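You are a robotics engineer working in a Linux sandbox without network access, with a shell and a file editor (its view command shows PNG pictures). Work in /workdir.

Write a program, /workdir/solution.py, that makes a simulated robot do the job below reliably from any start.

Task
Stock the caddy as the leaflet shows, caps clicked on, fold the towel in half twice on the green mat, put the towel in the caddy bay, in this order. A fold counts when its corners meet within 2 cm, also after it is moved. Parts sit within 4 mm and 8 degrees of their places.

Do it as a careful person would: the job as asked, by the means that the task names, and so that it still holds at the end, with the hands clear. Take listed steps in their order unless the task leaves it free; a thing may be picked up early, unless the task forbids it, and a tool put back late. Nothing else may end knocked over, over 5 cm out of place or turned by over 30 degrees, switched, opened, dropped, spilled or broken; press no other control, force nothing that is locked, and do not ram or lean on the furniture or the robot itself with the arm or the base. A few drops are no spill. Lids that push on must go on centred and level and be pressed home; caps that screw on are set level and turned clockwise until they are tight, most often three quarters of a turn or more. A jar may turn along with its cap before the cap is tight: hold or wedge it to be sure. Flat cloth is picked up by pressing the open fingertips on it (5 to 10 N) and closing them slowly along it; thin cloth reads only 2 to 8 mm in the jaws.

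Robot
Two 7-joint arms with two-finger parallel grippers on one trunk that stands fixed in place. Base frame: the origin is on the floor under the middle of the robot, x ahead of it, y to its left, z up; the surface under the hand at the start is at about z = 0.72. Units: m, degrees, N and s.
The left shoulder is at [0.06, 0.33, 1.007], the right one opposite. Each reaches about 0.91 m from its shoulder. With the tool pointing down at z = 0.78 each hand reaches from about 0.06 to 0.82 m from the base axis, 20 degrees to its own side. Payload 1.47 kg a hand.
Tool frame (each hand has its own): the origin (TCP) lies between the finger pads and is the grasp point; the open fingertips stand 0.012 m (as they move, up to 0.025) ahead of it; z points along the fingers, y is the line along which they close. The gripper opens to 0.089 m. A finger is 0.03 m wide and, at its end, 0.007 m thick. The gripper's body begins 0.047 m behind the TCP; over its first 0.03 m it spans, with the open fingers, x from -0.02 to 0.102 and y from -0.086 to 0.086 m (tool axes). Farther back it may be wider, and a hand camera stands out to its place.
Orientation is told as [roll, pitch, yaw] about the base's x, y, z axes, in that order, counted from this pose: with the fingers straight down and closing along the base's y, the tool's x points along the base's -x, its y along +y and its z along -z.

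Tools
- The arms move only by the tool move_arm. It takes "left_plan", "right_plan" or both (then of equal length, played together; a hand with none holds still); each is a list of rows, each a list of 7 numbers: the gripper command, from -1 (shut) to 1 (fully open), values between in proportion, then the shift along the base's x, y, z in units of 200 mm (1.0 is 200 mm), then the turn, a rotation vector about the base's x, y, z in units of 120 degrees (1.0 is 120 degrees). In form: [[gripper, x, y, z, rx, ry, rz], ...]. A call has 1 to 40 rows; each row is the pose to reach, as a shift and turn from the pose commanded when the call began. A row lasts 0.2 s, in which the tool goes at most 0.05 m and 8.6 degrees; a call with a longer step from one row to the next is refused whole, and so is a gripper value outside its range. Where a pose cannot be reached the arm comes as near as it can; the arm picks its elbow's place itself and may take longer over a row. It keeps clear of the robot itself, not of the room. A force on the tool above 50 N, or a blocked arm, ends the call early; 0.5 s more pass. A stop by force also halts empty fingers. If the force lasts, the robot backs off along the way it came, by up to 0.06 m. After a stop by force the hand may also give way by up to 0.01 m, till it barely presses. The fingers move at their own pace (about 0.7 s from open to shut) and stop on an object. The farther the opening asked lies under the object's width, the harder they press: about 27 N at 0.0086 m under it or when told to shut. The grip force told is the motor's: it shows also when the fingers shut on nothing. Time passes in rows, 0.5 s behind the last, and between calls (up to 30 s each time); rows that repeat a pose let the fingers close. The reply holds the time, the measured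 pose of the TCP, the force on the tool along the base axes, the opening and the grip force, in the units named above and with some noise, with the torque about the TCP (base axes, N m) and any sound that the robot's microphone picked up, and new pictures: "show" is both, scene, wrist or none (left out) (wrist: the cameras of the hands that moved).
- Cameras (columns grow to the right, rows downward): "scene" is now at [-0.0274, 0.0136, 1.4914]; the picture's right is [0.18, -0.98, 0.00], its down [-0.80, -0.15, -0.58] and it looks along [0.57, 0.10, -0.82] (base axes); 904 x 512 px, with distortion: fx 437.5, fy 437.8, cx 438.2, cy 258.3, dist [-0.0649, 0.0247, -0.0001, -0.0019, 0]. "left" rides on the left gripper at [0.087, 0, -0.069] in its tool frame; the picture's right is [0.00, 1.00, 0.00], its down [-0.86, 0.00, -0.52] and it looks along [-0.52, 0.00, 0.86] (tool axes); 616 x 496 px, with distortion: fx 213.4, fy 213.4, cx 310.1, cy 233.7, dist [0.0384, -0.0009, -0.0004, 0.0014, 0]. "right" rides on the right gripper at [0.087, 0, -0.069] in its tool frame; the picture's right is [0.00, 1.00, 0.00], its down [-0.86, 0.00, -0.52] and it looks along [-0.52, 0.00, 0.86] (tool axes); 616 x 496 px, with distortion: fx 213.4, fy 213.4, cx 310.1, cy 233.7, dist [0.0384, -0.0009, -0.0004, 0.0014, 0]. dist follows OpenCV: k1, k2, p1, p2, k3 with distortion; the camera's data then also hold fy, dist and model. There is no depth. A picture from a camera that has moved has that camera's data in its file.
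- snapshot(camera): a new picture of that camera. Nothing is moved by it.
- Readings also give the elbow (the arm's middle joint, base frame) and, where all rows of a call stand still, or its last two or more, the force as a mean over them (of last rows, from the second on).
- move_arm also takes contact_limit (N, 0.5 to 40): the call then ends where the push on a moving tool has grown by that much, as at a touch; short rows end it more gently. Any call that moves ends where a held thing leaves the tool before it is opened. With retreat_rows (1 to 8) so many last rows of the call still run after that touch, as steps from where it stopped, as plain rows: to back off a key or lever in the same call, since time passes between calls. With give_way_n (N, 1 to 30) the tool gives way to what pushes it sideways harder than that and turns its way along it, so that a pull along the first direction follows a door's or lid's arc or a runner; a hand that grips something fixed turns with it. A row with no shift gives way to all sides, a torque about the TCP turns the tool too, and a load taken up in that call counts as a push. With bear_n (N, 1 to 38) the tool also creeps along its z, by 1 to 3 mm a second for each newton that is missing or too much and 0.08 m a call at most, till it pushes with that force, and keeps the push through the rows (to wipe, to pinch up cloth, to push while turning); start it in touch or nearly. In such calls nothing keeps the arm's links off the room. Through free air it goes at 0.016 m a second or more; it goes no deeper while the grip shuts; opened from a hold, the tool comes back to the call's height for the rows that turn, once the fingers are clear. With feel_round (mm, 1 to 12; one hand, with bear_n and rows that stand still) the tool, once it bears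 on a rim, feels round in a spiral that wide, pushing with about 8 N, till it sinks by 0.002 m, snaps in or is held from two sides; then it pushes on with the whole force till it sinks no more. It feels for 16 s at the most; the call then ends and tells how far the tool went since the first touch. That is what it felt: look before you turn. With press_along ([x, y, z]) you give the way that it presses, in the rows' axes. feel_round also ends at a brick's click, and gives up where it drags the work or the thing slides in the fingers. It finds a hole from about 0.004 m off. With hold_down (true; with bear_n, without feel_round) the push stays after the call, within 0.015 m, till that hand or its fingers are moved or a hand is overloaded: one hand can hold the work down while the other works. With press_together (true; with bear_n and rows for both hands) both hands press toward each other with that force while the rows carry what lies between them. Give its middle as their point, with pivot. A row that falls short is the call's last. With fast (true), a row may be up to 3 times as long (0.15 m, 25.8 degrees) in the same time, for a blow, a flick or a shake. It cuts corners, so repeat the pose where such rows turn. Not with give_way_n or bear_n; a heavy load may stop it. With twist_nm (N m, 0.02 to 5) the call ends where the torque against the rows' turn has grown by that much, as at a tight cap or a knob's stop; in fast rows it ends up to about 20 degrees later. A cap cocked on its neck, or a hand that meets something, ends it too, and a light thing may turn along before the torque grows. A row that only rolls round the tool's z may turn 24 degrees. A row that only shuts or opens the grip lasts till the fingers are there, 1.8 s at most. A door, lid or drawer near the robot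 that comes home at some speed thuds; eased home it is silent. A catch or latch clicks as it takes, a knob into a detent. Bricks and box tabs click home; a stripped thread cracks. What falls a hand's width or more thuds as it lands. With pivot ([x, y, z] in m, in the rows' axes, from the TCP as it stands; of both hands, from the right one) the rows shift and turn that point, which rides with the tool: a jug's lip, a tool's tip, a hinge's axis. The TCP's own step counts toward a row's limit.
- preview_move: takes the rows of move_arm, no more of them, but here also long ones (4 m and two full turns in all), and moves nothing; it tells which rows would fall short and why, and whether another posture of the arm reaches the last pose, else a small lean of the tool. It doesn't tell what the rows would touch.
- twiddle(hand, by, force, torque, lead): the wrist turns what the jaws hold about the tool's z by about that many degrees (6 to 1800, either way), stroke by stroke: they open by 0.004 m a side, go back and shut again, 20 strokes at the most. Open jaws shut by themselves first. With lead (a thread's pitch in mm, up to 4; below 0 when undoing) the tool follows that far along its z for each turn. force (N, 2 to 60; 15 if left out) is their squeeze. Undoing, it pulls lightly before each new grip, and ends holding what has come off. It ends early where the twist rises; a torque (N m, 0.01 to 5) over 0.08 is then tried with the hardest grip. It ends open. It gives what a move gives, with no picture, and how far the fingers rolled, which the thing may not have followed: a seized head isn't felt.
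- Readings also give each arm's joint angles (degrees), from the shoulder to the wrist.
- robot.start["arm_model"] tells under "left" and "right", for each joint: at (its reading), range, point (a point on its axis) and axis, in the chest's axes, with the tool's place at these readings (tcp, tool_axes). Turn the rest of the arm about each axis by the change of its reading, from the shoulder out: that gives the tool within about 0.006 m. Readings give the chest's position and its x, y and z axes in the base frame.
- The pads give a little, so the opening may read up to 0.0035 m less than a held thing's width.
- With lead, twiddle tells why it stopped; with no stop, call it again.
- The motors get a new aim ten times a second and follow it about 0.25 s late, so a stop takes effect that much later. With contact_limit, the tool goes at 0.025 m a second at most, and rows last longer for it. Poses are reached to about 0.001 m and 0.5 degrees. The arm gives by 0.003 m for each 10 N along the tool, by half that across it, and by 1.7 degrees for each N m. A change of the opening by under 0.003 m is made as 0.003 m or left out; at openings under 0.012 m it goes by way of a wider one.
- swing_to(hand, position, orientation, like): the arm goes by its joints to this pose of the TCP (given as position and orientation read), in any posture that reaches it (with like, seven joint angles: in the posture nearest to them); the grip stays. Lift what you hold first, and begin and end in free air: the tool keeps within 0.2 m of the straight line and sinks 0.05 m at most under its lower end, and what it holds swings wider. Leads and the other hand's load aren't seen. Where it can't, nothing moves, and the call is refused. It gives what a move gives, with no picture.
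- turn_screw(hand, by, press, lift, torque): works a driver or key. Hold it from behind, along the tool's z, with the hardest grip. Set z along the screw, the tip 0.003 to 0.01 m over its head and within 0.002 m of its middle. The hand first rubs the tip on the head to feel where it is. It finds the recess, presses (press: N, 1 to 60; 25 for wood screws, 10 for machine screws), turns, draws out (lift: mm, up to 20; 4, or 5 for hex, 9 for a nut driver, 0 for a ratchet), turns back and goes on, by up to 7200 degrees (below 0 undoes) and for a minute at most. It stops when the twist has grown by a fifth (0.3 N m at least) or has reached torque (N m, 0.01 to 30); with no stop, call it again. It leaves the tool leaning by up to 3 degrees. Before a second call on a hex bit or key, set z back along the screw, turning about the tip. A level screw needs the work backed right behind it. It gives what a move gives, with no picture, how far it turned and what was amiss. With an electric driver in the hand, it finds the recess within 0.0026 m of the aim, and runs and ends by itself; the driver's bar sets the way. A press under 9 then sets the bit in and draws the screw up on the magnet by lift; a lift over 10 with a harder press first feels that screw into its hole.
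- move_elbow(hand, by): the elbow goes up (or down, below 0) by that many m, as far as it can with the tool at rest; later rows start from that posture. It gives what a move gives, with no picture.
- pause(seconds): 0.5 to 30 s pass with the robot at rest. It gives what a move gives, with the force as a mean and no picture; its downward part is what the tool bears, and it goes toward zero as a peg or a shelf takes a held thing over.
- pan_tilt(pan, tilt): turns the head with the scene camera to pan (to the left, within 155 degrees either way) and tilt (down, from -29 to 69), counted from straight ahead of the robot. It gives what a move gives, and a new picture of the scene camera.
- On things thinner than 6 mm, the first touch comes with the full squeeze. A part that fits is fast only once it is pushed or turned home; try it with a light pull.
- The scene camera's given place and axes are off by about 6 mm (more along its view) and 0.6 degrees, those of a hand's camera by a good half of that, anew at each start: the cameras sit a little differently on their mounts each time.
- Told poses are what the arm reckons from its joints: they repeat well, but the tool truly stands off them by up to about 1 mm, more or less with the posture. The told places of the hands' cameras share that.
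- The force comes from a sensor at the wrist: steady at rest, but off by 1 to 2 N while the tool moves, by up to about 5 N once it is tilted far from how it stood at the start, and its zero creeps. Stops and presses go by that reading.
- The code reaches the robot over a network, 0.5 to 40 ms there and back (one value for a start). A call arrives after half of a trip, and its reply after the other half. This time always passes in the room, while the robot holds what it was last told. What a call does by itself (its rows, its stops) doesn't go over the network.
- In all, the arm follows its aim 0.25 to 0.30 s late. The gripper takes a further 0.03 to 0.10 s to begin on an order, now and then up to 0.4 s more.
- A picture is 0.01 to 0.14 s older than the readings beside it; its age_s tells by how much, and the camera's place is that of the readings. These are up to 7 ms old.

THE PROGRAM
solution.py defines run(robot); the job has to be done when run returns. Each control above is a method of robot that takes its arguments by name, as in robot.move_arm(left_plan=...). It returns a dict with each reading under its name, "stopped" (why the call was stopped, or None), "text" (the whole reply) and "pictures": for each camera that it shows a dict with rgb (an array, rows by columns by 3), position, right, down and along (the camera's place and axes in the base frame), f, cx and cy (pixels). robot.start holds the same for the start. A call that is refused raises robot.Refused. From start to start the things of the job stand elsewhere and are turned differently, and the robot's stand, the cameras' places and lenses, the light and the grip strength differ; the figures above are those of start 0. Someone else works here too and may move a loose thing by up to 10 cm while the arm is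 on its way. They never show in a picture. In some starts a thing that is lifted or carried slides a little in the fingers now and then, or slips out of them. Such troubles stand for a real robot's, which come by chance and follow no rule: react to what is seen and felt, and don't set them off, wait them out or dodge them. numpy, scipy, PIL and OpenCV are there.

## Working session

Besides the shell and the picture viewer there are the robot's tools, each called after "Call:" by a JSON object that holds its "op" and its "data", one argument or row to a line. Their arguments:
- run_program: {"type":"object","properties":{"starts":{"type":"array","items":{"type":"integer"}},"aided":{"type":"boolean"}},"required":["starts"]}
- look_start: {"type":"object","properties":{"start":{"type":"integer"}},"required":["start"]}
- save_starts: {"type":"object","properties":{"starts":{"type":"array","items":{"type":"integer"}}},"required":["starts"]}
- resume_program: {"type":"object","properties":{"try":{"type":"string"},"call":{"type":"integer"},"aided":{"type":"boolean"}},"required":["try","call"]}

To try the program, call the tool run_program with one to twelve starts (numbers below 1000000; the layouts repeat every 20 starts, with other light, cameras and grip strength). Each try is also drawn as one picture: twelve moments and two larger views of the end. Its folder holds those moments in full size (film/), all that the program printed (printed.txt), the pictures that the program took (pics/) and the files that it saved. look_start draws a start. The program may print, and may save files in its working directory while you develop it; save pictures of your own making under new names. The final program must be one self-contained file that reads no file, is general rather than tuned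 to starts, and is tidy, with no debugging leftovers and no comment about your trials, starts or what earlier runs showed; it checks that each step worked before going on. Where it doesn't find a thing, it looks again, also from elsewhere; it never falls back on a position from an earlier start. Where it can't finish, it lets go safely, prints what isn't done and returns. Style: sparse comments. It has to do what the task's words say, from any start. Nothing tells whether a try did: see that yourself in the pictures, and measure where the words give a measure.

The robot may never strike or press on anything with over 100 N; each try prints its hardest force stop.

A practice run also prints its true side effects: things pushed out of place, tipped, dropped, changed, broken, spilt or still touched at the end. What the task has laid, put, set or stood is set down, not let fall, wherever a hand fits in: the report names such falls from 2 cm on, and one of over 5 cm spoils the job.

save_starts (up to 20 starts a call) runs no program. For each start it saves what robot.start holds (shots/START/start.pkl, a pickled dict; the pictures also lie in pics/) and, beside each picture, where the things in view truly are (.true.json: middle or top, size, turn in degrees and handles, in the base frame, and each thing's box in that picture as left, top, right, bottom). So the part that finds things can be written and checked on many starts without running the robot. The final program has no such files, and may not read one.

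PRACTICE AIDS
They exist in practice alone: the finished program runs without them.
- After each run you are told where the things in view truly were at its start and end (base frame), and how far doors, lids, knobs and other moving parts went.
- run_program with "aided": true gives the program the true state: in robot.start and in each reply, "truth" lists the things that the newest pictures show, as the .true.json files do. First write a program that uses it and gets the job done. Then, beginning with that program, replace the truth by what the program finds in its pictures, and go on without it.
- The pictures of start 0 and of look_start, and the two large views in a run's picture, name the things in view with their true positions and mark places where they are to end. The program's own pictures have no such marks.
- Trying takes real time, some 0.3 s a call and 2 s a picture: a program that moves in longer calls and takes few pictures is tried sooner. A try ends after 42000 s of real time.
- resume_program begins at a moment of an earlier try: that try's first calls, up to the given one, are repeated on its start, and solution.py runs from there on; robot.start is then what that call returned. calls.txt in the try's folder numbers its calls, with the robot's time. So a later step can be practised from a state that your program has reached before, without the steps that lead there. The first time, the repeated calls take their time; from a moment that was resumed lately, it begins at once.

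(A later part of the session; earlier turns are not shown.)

```bash
cd /workdir; ls -la . src dev runs; cat src/00_head.py src/10_motion.py
```

```text
.:
total 60
drwxr-xr-x 10 agent agent  4096 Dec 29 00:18 .
drwxr-xr-x 22 root  root   4096 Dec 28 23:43 ..
drwxr-xr-x  2 agent agent  4096 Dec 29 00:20 __pycache__
drwxr-xr-x  2 agent agent  4096 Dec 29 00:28 dev
drwxr-xr-x  2 agent agent  4096 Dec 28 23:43 pics
drwxr-xr-x 15 agent agent  4096 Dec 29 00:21 runs
drwxr-xr-x 22 agent agent  4096 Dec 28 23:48 shots
-rw-r--r--  1 agent agent 13291 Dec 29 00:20 solution.py
drwxr-xr-x  2 agent agent  4096 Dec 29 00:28 src
drwxr-xr-x  3 agent agent  4096 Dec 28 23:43 start0
drwxr-xr-x  2 agent agent  4096 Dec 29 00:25 tmp

dev:
total 80
drwxr-xr-x  2 agent agent 4096 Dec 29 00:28 .
drwxr-xr-x 10 agent agent 4096 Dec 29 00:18 ..
-rw-r--r--  1 agent agent 4753 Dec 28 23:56 base.py
-rw-r--r--  1 agent agent 1277 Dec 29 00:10 cl.py
-rw-r--r--  1 agent agent  810 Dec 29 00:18 dbg.py
-rw-r--r--  1 agent agent  774 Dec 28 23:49 e1.py
-rw-r--r--  1 agent agent 1601 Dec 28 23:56 e2.py
-rw-r--r--  1 agent agent  907 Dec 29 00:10 e3.py
-rw-r--r--  1 agent agent  993 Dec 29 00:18 e4.py
-rw-r--r--  1 agent agent 2016 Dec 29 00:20 e5.py
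-rw-r--r--  1 agent agent 1378 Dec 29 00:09 kin.py
-rw-r--r--  1 agent agent 1069 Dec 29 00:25 lib.py
-rwxr-xr-x  1 agent agent   83 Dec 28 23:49 mk.sh
-rwxr-xr-x  1 agent agent 1056 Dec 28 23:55 sheet.py
-rw-r--r--  1 agent agent  514 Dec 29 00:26 t2.py
-rw-r--r--  1 agent agent 1430 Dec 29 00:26 t3.py
-rw-r--r--  1 agent agent 1402 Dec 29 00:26 t_caddy.py
-rw-r--r--  1 agent agent 1254 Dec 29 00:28 t_parts.py
-rw-r--r--  1 agent agent  555 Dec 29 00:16 util.py

runs:
total 60
drwxr-xr-x 15 agent agent 4096 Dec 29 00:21 .
drwxr-xr-x 10 agent agent 4096 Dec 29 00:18 ..
drwxr-xr-x  4 agent agent 4096 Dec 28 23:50 002_start2
drwxr-xr-x  4 agent agent 4096 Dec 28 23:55 003_start2
drwxr-xr-x  4 agent agent 4096 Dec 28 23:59 004_start2
drwxr-xr-x  4 agent agent 4096 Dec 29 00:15 005_start2
drwxr-xr-x  4 agent agent 4096 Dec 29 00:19 006_start2
drwxr-xr-x  4 agent agent 4096 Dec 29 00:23 007_start0
drwxr-xr-x  4 agent agent 4096 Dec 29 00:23 007_start10
drwxr-xr-x  4 agent agent 4096 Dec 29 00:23 007_start13
drwxr-xr-x  4 agent agent 4096 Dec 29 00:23 007_start17
drwxr-xr-x  4 agent agent 4096 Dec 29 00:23 007_start19
drwxr-xr-x  4 agent agent 4096 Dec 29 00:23 007_start4
drwxr-xr-x  4 agent agent 4096 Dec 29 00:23 007_start6
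drwxr-xr-x  4 agent agent 4096 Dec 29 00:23 007_start9

src:
total 48
drwxr-xr-x  2 agent agent  4096 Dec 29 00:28 .
drwxr-xr-x 10 agent agent  4096 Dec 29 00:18 ..
-rw-r--r--  1 agent agent  1413 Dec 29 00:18 00_head.py
-rw-r--r--  1 agent agent  9272 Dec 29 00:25 10_motion.py
-rw-r--r--  1 agent agent  6349 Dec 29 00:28 20_caddy.py
-rw-r--r--  1 agent agent 12333 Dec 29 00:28 30_parts.py
"""Stock the cleaning caddy, fold the towel twice on the mat and lay it in the caddy's bay."""
import math

import cv2
import numpy as np
from scipy import ndimage, optimize
from scipy.spatial.transform import Rotation as Rot

TABLE = 0.72
MAT = TABLE + 0.002
HANDS = ('left', 'right')
FULL = 0.089
TOOL_AT_REST = np.diag([-1.0, 1.0, -1.0])
UP = np.array([0.0, 0.0, 1.0])


class Failed(Exception):
    pass


def unit(v):
    return np.asarray(v, float) / max(np.linalg.norm(v), 1e-12)


def at(xy, z):
    return np.array([xy[0], xy[1], z], float)


def heading(v):
    return math.degrees(math.atan2(v[1], v[0]))


def toward(angle):
    return np.array([math.cos(math.radians(angle)), math.sin(math.radians(angle))])


def wrap(angle):
    return (angle + 180) % 360 - 180


def turn2(angle):
    c, s = toward(angle)
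    return np.array([[c, -s], [s, c]])


def attitude(yaw, pitch=0.0):
    return Rot.from_euler('xyz', [0, pitch, yaw], degrees=True)


def lean(tilt, direction):
    """Rotation that swings the fingers by tilt degrees toward a compass direction."""
    return Rot.from_rotvec(at(toward(direction - 90), 0) * math.radians(tilt))


def split(rot):
    """A hand's rotation as a lean (rotation vector) and a yaw."""
    axis = rot.apply(UP)
    tilt = unit(np.cross(UP, axis)) * math.acos(np.clip(axis[2], -1, 1))
    return tilt, math.degrees((Rot.from_rotvec(-tilt) * rot).as_rotvec()[2])


# ---------------------------------------------------------------- cameras and arms

class View:
    """A picture with its camera; fix is the mounting error (shift, rotation vector), gap the hand's opening."""

    def __init__(self, picture, fix=np.zeros(6), gap=None):
        self.picture, self.fix, self.gap = picture, fix, gap
        self.rgb = picture['rgb']
        axes = np.array([picture['right'], picture['down'], picture['along']], float)
        self.pos = np.array(picture['position'], float) + fix[:3] @ axes
        self.axes = Rot.from_rotvec(fix[3:]).as_matrix() @ axes
        self.f = np.array([picture['f'], picture.get('fy', picture['f'])], float)
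        self.centre = np.array([picture['cx'], picture['cy']], float)
        self.dist = np.array(picture.get('dist', np.zeros(5)), float)

    def with_fix(self, fix):
        return View(self.picture, fix, self.gap)

    def project(self, points):
        q = (np.asarray(points, float) - self.pos) @ self.axes.T
        depth = np.maximum(q[..., 2], 1e-6)
        x, y = np.clip(q[..., 0] / depth, -2.2, 2.2), np.clip(q[..., 1] / depth, -2.2, 2.2)
        k1, k2, p1, p2, k3 = self.dist
        r2 = x * x + y * y
        gain = 1 + r2 * (k1 + r2 * (k2 + r2 * k3))
        return np.stack([x * gain + 2 * p1 * x * y + p2 * (r2 + 2 * x * x),
                         y * gain + 2 * p2 * x * y + p1 * (r2 + 2 * y * y)], -1) * self.f + self.centre

    def rays(self, pixels):
        pixels = np.asarray(pixels, float)
        lens = np.array([[self.f[0], 0, self.centre[0]], [0, self.f[1], self.centre[1]], [0, 0, 1]])
        flat = cv2.undistortPointsIter(pixels.reshape(-1, 1, 2), lens, self.dist, None, None, (3, 20, 1e-9))
        rays = np.c_[flat.reshape(-1, 2), np.ones(len(flat))] @ self.axes
        return (rays / np.linalg.norm(rays, axis=1)[:, None]).reshape(pixels.shape[:-1] + (3,))

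    def on_level(self, pixels, z):
        rays = self.rays(pixels)
        return self.pos + rays * ((z - self.pos[2]) / rays[..., 2])[..., None]

    def sample(self, image, points, outside=0):
        uv = self.project(points).astype(np.float32)
        grid = uv.reshape(-1, uv.shape[-2], 2)
        values = cv2.remap(image, grid, None, cv2.INTER_LINEAR, borderValue=(outside,) * 4)
        return values.reshape(uv.shape[:-1] + image.shape[2:])


class Chain:
    """Kinematics of one arm."""

    def __init__(self, model, chest):
        self.at = np.radians(model['at'])
        self.low, self.high = np.radians(model['range']).T
        self.points = np.array(model['point']) + chest
        self.axes = np.array([unit(a) for a in model['axis']])
        self.skews = np.array([np.cross(np.eye(3), a) for a in self.axes])
        self.tcp = np.array(model['tcp']) + chest
        self.tool = Rot.from_matrix(np.array(model['tool_axes']).T).as_matrix()
        self.shoulder = self.points[0]
        self.side = np.sign(self.shoulder[1])

    def forward(self, joints):
        rot, shift, points, axes = np.eye(3), np.zeros(3), [], []
        for axis, skew, point, angle in zip(self.axes, self.skews, self.points, joints - self.at):
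            points.append(rot @ point + shift)
            axes.append(rot @ axis)
            step = np.eye(3) + math.sin(angle) * skew + (1 - math.cos(angle)) * skew @ skew
            shift = shift + rot @ (point - step @ point)
            rot = rot @ step
        return rot @ self.tcp + shift, rot @ self.tool, np.array(points), np.array(axes)

    def wrist(self, pos, rot):
        return pos + rot.apply([0, 0, 0.245])

    def twist(self, pos, rot):
        """Rough angle of the last joint with the elbow up."""
        return wrap(180 + self.side * (split(rot)[1] - heading(self.wrist(pos, rot) - self.shoulder)))

    def posture(self, pos, rot, elbow=0.0, bent=30.0):
        """Joint angles for a pose with joint 3 held at elbow degrees, or None."""
        first = -self.side * heading(self.wrist(pos, rot) - self.shoulder)
        joints = np.radians([first - 0.8 * elbow, 30, elbow, 85, 0, 60, self.twist(pos, rot)])
        aim, free = rot.as_matrix() @ TOOL_AT_REST, [0, 1, 3, 4, 5, 6]
        for _ in range(30):
            tcp, tool, points, axes = self.forward(joints)
            error = np.r_[pos - tcp, 0.3 * cv2.Rodrigues(aim @ tool.T)[0].ravel()]
            if np.linalg.norm(error) < 3e-4:
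                joints = np.degrees(joints)
                joints[6] = wrap(joints[6])
                inside = np.all((joints > np.degrees(self.low) + 6) & (joints < np.degrees(self.high) - 6))
                return joints if inside and joints[3] > bent else None
            jacobian = np.c_[np.cross(axes, tcp - points), 0.3 * axes].T[:, free]
            step = jacobian.T @ np.linalg.solve(jacobian @ jacobian.T + 1e-4 * np.eye(6), error)
            joints[free] += step * min(1, 0.5 / np.abs(step).max())
        return None


class Arms:
    """Absolute moves on top of the robot's relative rows."""

    def __init__(self, robot):
        self.robot = robot
        self.reply = robot.start
        chest = np.array(self.reply['chest position'])
        self.chain = {h: Chain(robot.start['arm_model'][h], chest) for h in HANDS}
        self.gap = {h: FULL for h in HANDS}
        self.aim = {h: self.pose(h) for h in HANDS}
        self.fix = {name: np.zeros(6) for name in (*HANDS, 'scene')}
        self.short = False

    def pose(self, hand):
        return (np.array(self.reply[hand + '_position'], float),
                Rot.from_euler('xyz', self.reply[hand + '_orientation'], degrees=True))

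    def force(self, hand):
        return np.array(self.reply[hand + '_force'], float)

    def opening(self, hand):
        return self.reply[hand + '_opening']

    def look(self, camera):
        picture = self.robot.snapshot(camera=camera)['pictures'][camera]
        return View(picture, self.fix[camera], self.opening(camera) if camera in HANDS else None)

    def line(self, hand, pos=None, rot=None, gap=None, step=0.045, count=None, start=None):
        """Rows (position, rotation, gap) along a straight line, turning the way the wrist can."""
        pos0, rot0 = start[:2] if start else self.aim[hand]
        pos = pos0 if pos is None else np.array(pos, float)
        rot = rot0 if rot is None else rot
        gap = (start[2] if start else self.gap[hand]) if gap is None else gap
        (tilt0, yaw0), (tilt, yaw) = split(rot0), split(rot)
        chain = self.chain[hand]
        wanted = chain.side * (chain.twist(pos, rot) - chain.twist(pos0, rot0))
        turn = wrap(yaw - yaw0)
        if abs(turn) > 5:
            turn = wanted + wrap(turn - wanted)
        angle = math.hypot(turn, math.degrees(np.linalg.norm(tilt - tilt0)))
        count = max(count or 1, math.ceil(np.linalg.norm(pos - pos0) / step), math.ceil(angle / 7.5))
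        return [(pos0 + (pos - pos0) * t, Rot.from_rotvec(tilt0 + (tilt - tilt0) * t) * attitude(yaw0 + turn * t), gap)
                for t in np.arange(1, count + 1) / count]

    def play(self, ways, **options):
        """Run the rows of one or both hands; True if all of them ran."""
        count = max(len(way) for way in ways.values())
        ways = {h: list(way) + [way[-1]] * (count - len(way)) for h, way in ways.items()}
        first = 0
        while first < count:
            plans = {h: [[min(1.0, 2 * gap / FULL - 1), *((pos - self.aim[h][0]) / 0.2),
                          *(np.degrees((rot * self.aim[h][1].inv()).as_rotvec()) / 120)]
                         for pos, rot, gap in way[first:first + 40]] for h, way in ways.items()}
            size = min(next((i for i, row in enumerate(plan) if np.linalg.norm(row[4:]) > 1.4), len(plan))
                       for plan in plans.values())
            self.reply = self.robot.move_arm(
                **{h + '_plan': np.array(plan[:size]).tolist() for h, plan in plans.items()}, **options)
            first += size
            self.short = 'out of reach' in self.reply['text']
            astray = self.short or bool(self.reply['stopped'])
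            for h, way in ways.items():
                pos, rot, self.gap[h] = way[first - 1]
                drifted = np.linalg.norm(self.pose(h)[0] - pos) > 0.012
                self.aim[h] = self.pose(h) if astray or drifted or 'bear_n' in options else (pos, rot)
            if astray:
                return False
        return True

    def move(self, hand, pos=None, rot=None, gap=None, step=0.045, count=None, **options):
        return self.play({hand: self.line(hand, pos, rot, gap, step, count)}, **options)

    def swing(self, hand, pos, rot, elbow=0.0):
        """Go by the joints to a pose in free air, in a known posture."""
        joints = self.chain[hand].posture(pos, rot, elbow)
        if joints is None:
            return False
        try:
            self.reply = self.robot.swing_to(hand=hand, position=[float(v) for v in pos], like=joints.tolist(),
                                             orientation=rot.as_euler('xyz', degrees=True).tolist())
        except self.robot.Refused:
            return False
        arrived = np.linalg.norm(self.pose(hand)[0] - pos) < 0.004 and not self.reply['stopped']
        self.aim[hand] = (np.array(pos, float), rot) if arrived else self.pose(hand)
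        return arrived
```

```bash
cd /workdir; cat src/20_caddy.py src/30_parts.py
```

```text
# ---------------------------------------------------------------- the caddy

# Caddy axes: u toward the row of large holes, v toward the bay. Holes as (u, v, radius), after the leaflet.
HOLES = {
    'can': (0.072, -0.0693, 0.0277), 'pot': (0.072, -0.1395, 0.0267),
    'blue bottle': (0.0, -0.0693, 0.0207), 'green bottle': (0.0, -0.1395, 0.0207),
    'swab tube': (-0.0701, -0.0571, 0.0155), 'brush': (-0.0701, -0.1032, 0.0135), 'remover': (-0.0701, -0.1493, 0.0155),
}
CADDY_HALF = np.array([0.116, 0.175])
CADDY_TOP = TABLE + 0.036
CADDY_FLOOR = TABLE + 0.005
PLATE = np.array([0.0, -0.104])
BAY = np.array([0.0, 0.070])


class Caddy:
    def __init__(self, x, y, yaw):
        self.xy, self.yaw = np.array([x, y], float), float(yaw)

    def world(self, uv):
        return self.xy + np.asarray(uv, float) @ turn2(self.yaw).T

    def local(self, xy):
        return (np.asarray(xy, float) - self.xy) @ turn2(self.yaw)

    def hole(self, name):
        return self.world(HOLES[name][:2])


def lifted(xy, z):
    return np.concatenate([xy, np.broadcast_to(z, xy.shape[:-1])[..., None]], -1)


def level_grid(centre, half, cell, z):
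    xs, ys = (np.arange(c - h, c + h + cell / 2, cell) for c, h in zip(centre, np.broadcast_to(half, 2)))
    return lifted(np.stack(np.meshgrid(xs, ys, indexing='ij'), -1), z)


def log_grey(view, blur=0.7):
    return np.log(cv2.GaussianBlur(view.rgb.astype(np.float32).mean(2), (0, 0), blur) + 6)


def spot_caddy(view, centre, half, yaws):
    """Match the pattern of holes in a picture; returns the caddy and the match (up to 1)."""
    cell = 0.002
    grid = level_grid(centre, np.add(half, 0.14), cell, CADDY_TOP)
    image = view.sample(log_grey(view), grid, 5.5)
    patch = level_grid((0, 0), 0.14, cell, 0)[..., :2]
    best = (-1.0, None)
    for yaw in yaws:
        uv = patch @ turn2(yaw) + PLATE
        plate = ((np.abs(uv[..., 0]) < 0.109) & (np.abs(uv[..., 1] - PLATE[1]) < 0.066)).astype(np.float32)
        depth = np.max([1 - (np.hypot(uv[..., 0] - u, uv[..., 1] - v) / r) ** 4 for u, v, r in HOLES.values()], 0)
        shape = -np.clip(depth, 0, 1).astype(np.float32)
        shape = (shape - (shape * plate).sum() / plate.sum()) * plate
        total, squares = (cv2.matchTemplate(power, plate, cv2.TM_CCORR) for power in (image - 4, (image - 4) ** 2))
        spread = np.maximum(squares - total ** 2 / plate.sum(), 0.01 * plate.sum())
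        match = cv2.matchTemplate(image - 4, shape, cv2.TM_CCORR) / np.sqrt(spread * (shape ** 2).sum())
        i, j = np.unravel_index(match.argmax(), match.shape)
        if match[i, j] > best[0]:
            middle = grid[i + len(patch) // 2, j + len(patch) // 2, :2]
            best = (float(match[i, j]), Caddy(*(middle - turn2(yaw) @ PLATE), yaw))
    return best[1], best[0]


def peak_offsets(response, offsets):
    """Where each row of responses peaks, between samples, and how high."""
    index = np.clip(response.argmax(1), 1, response.shape[1] - 2)
    before, top, after = (response[np.arange(len(response)), index + k] for k in (-1, 0, 1))
    shift = np.clip(0.5 * (before - after) / np.minimum(before - 2 * top + after, -1e-9), -1, 1)
    return offsets[index] + shift * (offsets[1] - offsets[0]), np.where(np.abs(shift) < 1, top, 0)


def hole_rims(view, caddy, names, reach):
    """Pixels on the rims of the named holes, each with its hole's (u, v, radius)."""
    grey = log_grey(view)
    ring = np.array([toward(a) for a in range(0, 360, 8)])
    offsets = np.linspace(-reach, reach, 25)
    pixels, holes = [np.zeros((0, 2))], [np.zeros((0, 3))]
    for name in names:
        centre, radius = caddy.hole(name), HOLES[name][2]
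        inner, outer = (view.sample(grey, lifted(centre + ring[:, None] * (radius + offsets + d)[:, None], CADDY_TOP), 9)
                        for d in (-0.0006, 0.0006))
        offset, strength = peak_offsets(outer - inner, offsets)
        rim = view.project(lifted(centre + ring * (radius + offset)[:, None], CADDY_TOP))
        keep = (strength > 0.06) & (np.maximum(inner, outer).max(1) < 8) & in_sight(view, rim)
        pixels.append(rim[keep])
        holes.append(np.tile(HOLES[name], (keep.sum(), 1)))
    return np.vstack(pixels), np.vstack(holes)


def in_sight(view, pixels):
    """Whether pixels lie in the picture and, for a hand camera, clear of the hand."""
    height, width = view.rgb.shape[:2]
    x, y = ((pixels - view.centre) / view.f).transpose(-1, *range(pixels.ndim - 1))
    inside = (pixels[..., 0] > 2) & (pixels[..., 0] < width - 3) & (pixels[..., 1] > 2) & (pixels[..., 1] < height - 3)
    if view.gap is None:
        return inside
    inner = (view.gap / 2 - 0.003) / 0.132
    between = (np.abs(x) < inner) & (y < 0.6)
    beside = y < 0.08 + 0.5 * (np.abs(x) - inner - 0.2).clip(0, 1)
    return inside & (between | beside)


def fit_caddy(views, caddy, names, calibrate=False):
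    """Refine the caddy's pose on hole rims, and with calibrate the camera's mounting error too.

    Returns the caddy, the mounting error and the share of rim points that agree."""
    state = np.r_[caddy.xy, math.radians(caddy.yaw), views[0].fix]
    prior, free = state.copy(), 9 if calibrate else 3
    spread = np.array([0.02, 0.02, 0.1, 0.004, 0.004, 0.004, 0.007, 0.007, 0.007])

    def unpack(values):
        full = np.r_[values, state[free:]]
        return Caddy(full[0], full[1], math.degrees(full[2])), [view.with_fix(full[3:]) for view in views]

    def misfit(values, rims):
        caddy, fixed = unpack(values)
        errors = [np.linalg.norm(caddy.local(view.on_level(pixels, CADDY_TOP)[:, :2]) - holes[:, :2], axis=1) - holes[:, 2]
                  for view, (pixels, holes) in zip(fixed, rims) if len(pixels)]
        return np.concatenate([*errors, (values - prior[:free]) / spread[:free] * 0.0005])

    share = 0.0
    for reach in (0.008, 0.005, 0.0025, 0.0015):
        caddy, fixed = unpack(state[:free])
        rims = [hole_rims(view, caddy, names, reach) for view in fixed]
        state[:free] = optimize.least_squares(misfit, state[:free], args=(rims,), loss='cauchy', f_scale=reach / 5,
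                                              x_scale=spread[:free], max_nfev=20).x
        share = (np.abs(misfit(state[:free], rims)[:-free]) < 0.0007).sum() / (45 * len(names) * len(views))
    return unpack(state[:free])[0], state[3:], share


# ---------------------------------------------------------------- the parts

COLOURS = ('red', 'orange', 'yellow', 'green', 'teal', 'blue', 'white', 'dark', 'wood', 'metal')
HUES = {'red': (358, 11, 0.3), 'orange': (20, 7, 0.62), 'yellow': (46, 8, 0.58), 'green': (127, 19, 0.33),
        'teal': (180, 14, 0.35), 'blue': (222, 15, 0.42)}
WOOD = np.array([0.86, 0.78, 0.62])


class Shape:
    """A round part: outline points (height, radius in mm) with the colour from each point to the next."""

    def __init__(self, mass, *outline):
        self.mass = mass
        self.z, self.r = (np.array([point[k] for point in outline]) / 1000 for k in (0, 1))
        self.colours = [COLOURS.index(point[2]) for point in outline]
        self.height, self.radius = self.z[-1], self.r.max()

    def radius_at(self, z):
        return np.interp(z, self.z + np.arange(len(self.z)) * 1e-7, self.r)


def spray_bottle(colour):
    return Shape(0.05, (0, 19, colour), (72, 19, colour), (82, 11, 'white'), (82, 10.5, 'white'), (92, 10.5, 'white'),
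                 (92, 6.5, 'white'), (104, 6.5, 'white'))


def plain_cap(colour, height=27, radius=13.3):
    return Shape(0.005, (0, radius, colour), (height, radius, colour))


SHAPES = {
    'can': Shape(0.1, (0, 26, 'metal'), (40, 26, 'red'), (112, 26, 'metal'), (122, 26, 'metal'), (133, 19, 'metal'),
                 (140, 10.5, 'white'), (149, 10.5, 'white'), (149, 6.5, 'white'), (161, 6.5, 'white')),
    'blue bottle': spray_bottle('blue'),
    'green bottle': spray_bottle('green'),
    'pot': Shape(0.05, (0, 25, 'white'), (68, 25, 'white'), (72, 22, 'white'), (82, 22, 'white')),
    'remover': Shape(0.03, (0, 14, 'orange'), (55, 14, 'orange'), (61, 9, 'dark'), (75, 9, 'dark')),
    'swab tube': Shape(0.02, (0, 14, 'yellow'), (65, 14, 'white'), (65, 14.3, 'white'), (78, 14.3, 'white')),
    'brush': Shape(0.02, (0, 11.7, 'dark'), (45, 11.7, 'metal'), (57, 11.7, 'dark'), (57, 10, 'dark'), (76, 12.7, 'dark'),
                   (80, 11, 'dark')),
    'lid': plain_cap('teal', 17, 25),
    'red cap': plain_cap('red'),
    'blue cap': plain_cap('blue'),
    'green cap': plain_cap('green'),
}


class Body:
    """A part at a pose: the middle of its foot and the direction of its axis."""

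    def __init__(self, name, foot, axis=UP):
        self.name, self.shape = name, SHAPES[name]
        self.foot, self.axis = np.array(foot, float), unit(axis)

    def point(self, height):
        return self.foot + self.axis * height

    def frame(self, eye):
        """Axes (toward the eye, across, along) and the eye's distance from and along the axis."""
        offset = eye - self.foot
        along = offset @ self.axis
        out = offset - along * self.axis + 1e-6 * np.cross(self.axis, [0.3, 0.5, 0.7])
        return np.array([unit(out), np.cross(self.axis, unit(out)), self.axis]), np.linalg.norm(out), along


def ramp(value, low, high):
    return np.clip((value - low) / (high - low), 0, 1)


def balanced(view, wood_points):
    """The picture scaled so that the table top, seen at most of the given points, has a fixed colour."""
    image = cv2.GaussianBlur(view.rgb.astype(np.float32), (0, 0), 0.7) + 1
    pixels = view.project(wood_points)
    seen = view.sample(image, wood_points)[in_sight(view, pixels)]
    seen = seen[(seen[:, 0] > 0.9 * seen[:, 2]) & (seen[:, 2] > 0.5 * seen[:, 0]) & (seen[:, 0] > 0.9 * seen[:, 1])]
    if len(seen) < 30:
        return image / 255
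    bright = seen.sum(1)
    wood = np.median(seen[bright > 0.85 * np.percentile(bright, 85)], 0)
    return image * (WOOD / wood).astype(np.float32)


def paint(view, wood_points):
    """Add to a view how much each pixel looks like each colour, and its edge tensor."""
    image = balanced(view, wood_points)
    hue, sat, val = cv2.split(cv2.cvtColor(image, cv2.COLOR_RGB2HSV))
    maps = {name: ramp(np.abs(wrap(hue - mean)), width + 5, width - 2) * ramp(sat, least - 0.08, least + 0.05)
            * ramp(val, 0.06, 0.12) for name, (mean, width, least) in HUES.items()}
    warm = np.abs(wrap(hue - 35)) < 25
    maps['white'] = np.where(warm, ramp(sat, 0.2, 0.13), ramp(sat, 0.26, 0.18)) * ramp(val, 0.36, 0.5)
    maps['dark'] = ramp(val, 0.5, 0.4) * np.where(warm, ramp(sat, 0.6, 0.5), ramp(sat, 0.3, 0.18))
    maps['wood'] = warm * ramp(sat, 0.13, 0.2) * ramp(sat, 0.52, 0.44) * ramp(val, 0.4, 0.5)
    maps['metal'] = ramp(sat, 0.5, 0.35)
    view.maps = np.dstack([maps[name] for name in COLOURS]).astype(np.float32)
    root = np.sqrt(image)
    dx, dy = (cv2.Sobel(root, cv2.CV_32F, *order, scale=1 / 8) for order in ((1, 0), (0, 1)))
    view.edges = np.dstack([(dx * dx).sum(2), (dx * dy).sum(2), (dy * dy).sum(2)])
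    return view


def draw(view, body, labels, first):
    """Paint a body into a label picture, with first + its colours' numbers."""
    shape = body.shape
    axes, _, along = body.frame(view.pos)
    ring = np.array([toward(a) for a in range(0, 360, 10)]) @ axes[:2]
    rings = [np.round(view.project(body.point(z) + r * ring) * 16).astype(np.int32) for z, r in zip(shape.z, shape.r)]
    for k in sorted(range(len(rings) - 1), key=lambda k: -abs(shape.z[k:k + 2].mean() - along)):
        cv2.fillConvexPoly(labels, cv2.convexHull(np.vstack(rings[k:k + 2])), first + shape.colours[k], shift=4)


def silhouette(view, body, others):
    """Label picture: 1 + colour on the body, 100 and more where others hide it."""
    labels = np.zeros(view.rgb.shape[:2], np.uint8)
    draw(view, body, labels, 1)
    for other in others:
        if (np.linalg.norm(other.foot[:2] - view.pos[:2]) < np.linalg.norm(body.foot[:2] - view.pos[:2])
                or other.foot[2] > body.foot[2] + 0.02):
            if ((np.array([other.foot, other.point(other.shape.height)]) - view.pos) @ view.axes[2]).min() > 0.03:
                draw(view, other, labels, 100)
    return labels


def outline(view, body, others):
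    """Visible points on a body's outline and colour borders, with their normals in the picture."""
    shape = body.shape
    axes, out, along = body.frame(view.pos)
    points, tangents = [], []
    for z, r in zip(shape.z, shape.r):
        for angle in np.linspace(0, 360, int(2 * math.pi * r / 0.002), endpoint=False):
            points.append([*(r * toward(angle)), z])
            tangents.append([*toward(angle + 90), 0])
    for z in np.arange(0.001, shape.height, 0.002):
        r = shape.radius_at(z)
        slope = (shape.radius_at(z + 1e-5) - r) / 1e-5
        cosine = (r + slope * (along - z)) / out
        for side in (-1, 1) if abs(cosine) < 1 else ():
            way = toward(side * math.degrees(math.acos(cosine)))
            points.append([*(r * way), z])
            tangents.append([*(slope * way), 1])
    points = body.foot + np.array(points) @ axes
    pixels = view.project(points)
    run = view.project(points + 1e-4 * np.array(tangents) @ axes) - pixels
    normals = run[:, ::-1] * [1, -1] / np.maximum(np.linalg.norm(run, axis=1), 1e-9)[:, None]
    keep = in_sight(view, pixels)
    points, pixels, normals = points[keep], pixels[keep], normals[keep]
    labels = silhouette(view, body, others)
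    one, two = (labels[tuple(np.round(pixels + side * normals).astype(int).T[::-1])] for side in (-1.8, 1.8))
    keep = (one != two) & (np.maximum(one, two) < 100)
    return points[keep], normals[keep]


def edge_fit(views, body, others, shifts, turns=None):
    """Of the body's poses after small shifts (and turns about its middle), the one that lies best on edges."""
    turns = np.zeros_like(shifts) if turns is None else turns
    middle = body.point(body.shape.height / 2)
    total, count = np.zeros(len(shifts)), 0
    for view in views:
        points, normals = outline(view, body, others)
        if len(points) < 10:
            continue
        tensor = view.sample(view.edges, points + shifts[:, None] + np.cross(turns[:, None], points - middle))
        x, y = normals.T
        across = tensor[..., 0] * x * x + 2 * tensor[..., 1] * x * y + tensor[..., 2] * y * y
        strength = np.sqrt(np.maximum(1.5 * across - 0.5 * (tensor[..., 0] + tensor[..., 2]), 0))
        total += (strength / (strength + 0.06)).sum(1)
        count += len(points)
    if not count:
        return body, 0.0
    best = total.argmax()
    turn = Rot.from_rotvec(turns[best])
    return Body(body.name, middle + shifts[best] + turn.apply(body.foot - middle), turn.apply(body.axis)), total[best] / count


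def settle(views, body, others, reach):
    """Fit an upright body sideways."""
    quality = 0.0
    for half, step in ((reach, 0.001), (0.0012, 0.0002)):
        body, quality = edge_fit(views, body, others, level_grid((0, 0), half, step, 0).reshape(-1, 3))
    return body, quality


def likeness(views, body, others):
    """How well the colours on and around a body agree with it (up to 1), and on how many pixels."""
    total = weight = pixels = 0
    for view in views:
        if (body.foot - view.pos) @ view.axes[2] < 0.03:
            continue
        labels = silhouette(view, body, others)
        own = ((labels > 0) & (labels < 100)).astype(np.uint8)
        rim = cv2.dilate(own, np.ones((7, 7), np.uint8)) & ~cv2.dilate(own, np.ones((3, 3), np.uint8)) & (labels == 0)
        inner, outer = (np.argwhere(mask) for mask in (own & (labels != 1 + COLOURS.index('metal')), rim))
        inner, outer = (tuple(p[in_sight(view, p[:, ::-1])].T) for p in (inner, outer))
        if len(inner[0]) < 25 or len(outer[0]) < 10:
            continue
        colours = labels[inner].astype(int) - 1
        main = max(set(body.shape.colours) - {COLOURS.index('metal')}, key=lambda c: (colours == c).sum())
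        size = math.sqrt(len(colours))
        total += size * (view.maps[(*inner, colours)].mean() - 0.8 * view.maps[outer][:, main].mean())
        weight += size
        pixels += len(colours)
    return total / max(weight, 1), pixels


def votes(views, name, spots):
    """Rough likeness of a part standing at each of many spots."""
    shape = SHAPES[name]
    probes = []
    for z in np.linspace(0.1, 0.9, 5) * shape.height:
        r, colour = shape.radius_at(z), shape.colours[np.searchsorted(shape.z, z) - 1]
        if COLOURS[colour] != 'metal':
            probes += [(*(r * toward(a)), z, colour, 1) for a in (-50, 0, 50)]
            probes += [(0, side * (r + 0.006), z, colour, -0.7) for side in (-1, 1)]
    top, colour = shape.r[-1], shape.colours[-1]
    probes += [(*(0.6 * top * toward(a)), shape.height, colour, 1) for a in range(0, 360, 72)]
    probes += [(*((top + 0.007) * toward(a)), shape.height, colour, -0.7) for a in (-90, -135, 180, 135, 90)]
    probes += [(*((shape.r[0] + 0.007) * toward(a)), 0, COLOURS.index('wood'), 0.6) for a in (-90, -45, 0, 45, 90)]
    out, across, z, colours, weights = np.array(probes).T
    total, count = np.zeros(len(spots)), np.zeros(len(spots))
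    for view in views:
        seen = in_sight(view, view.project(lifted(spots, TABLE + shape.height / 2)))
        if not seen.any():
            continue
        way = view.pos[:2] - spots[seen]
        way /= np.linalg.norm(way, axis=1)[:, None] + 1e-9
        points = lifted(spots[seen, None] + way[:, None] * out[:, None] + (way[:, ::-1] * [-1, 1])[:, None] * across[:, None],
                        TABLE + z)
        x, y = np.clip(np.round(view.project(points)), 0, np.array(view.rgb.shape[1::-1]) - 1).astype(int).transpose(2, 0, 1)
        total[seen] += view.maps[y, x, colours.astype(int)] @ weights / weights.clip(0).sum()
        count[seen] += 1
    return total / (count + 0.6)


def find_standing(views, name, spots, others):
    """The best place among spots for a part to stand beside the others, with its likeness."""
    for other in others:
        spots = spots[np.linalg.norm(spots - other.foot[:2], axis=1) > other.shape.radius + SHAPES[name].radius - 0.003]
    score = votes(views, name, spots)
    best, best_likeness = None, -1.0
    for _ in range(4):
        if not len(spots) or score.max() < 0.12:
            break
        spot = spots[score.argmax()]
        score[np.linalg.norm(spots - spot, axis=1) < 0.02] = 0
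        body, _ = settle(views, Body(name, at(spot, TABLE)), others, 0.007)
        like = likeness(views, body, others)[0]
        if like > best_likeness:
            best, best_likeness = body, like
    return best, best_likeness
```

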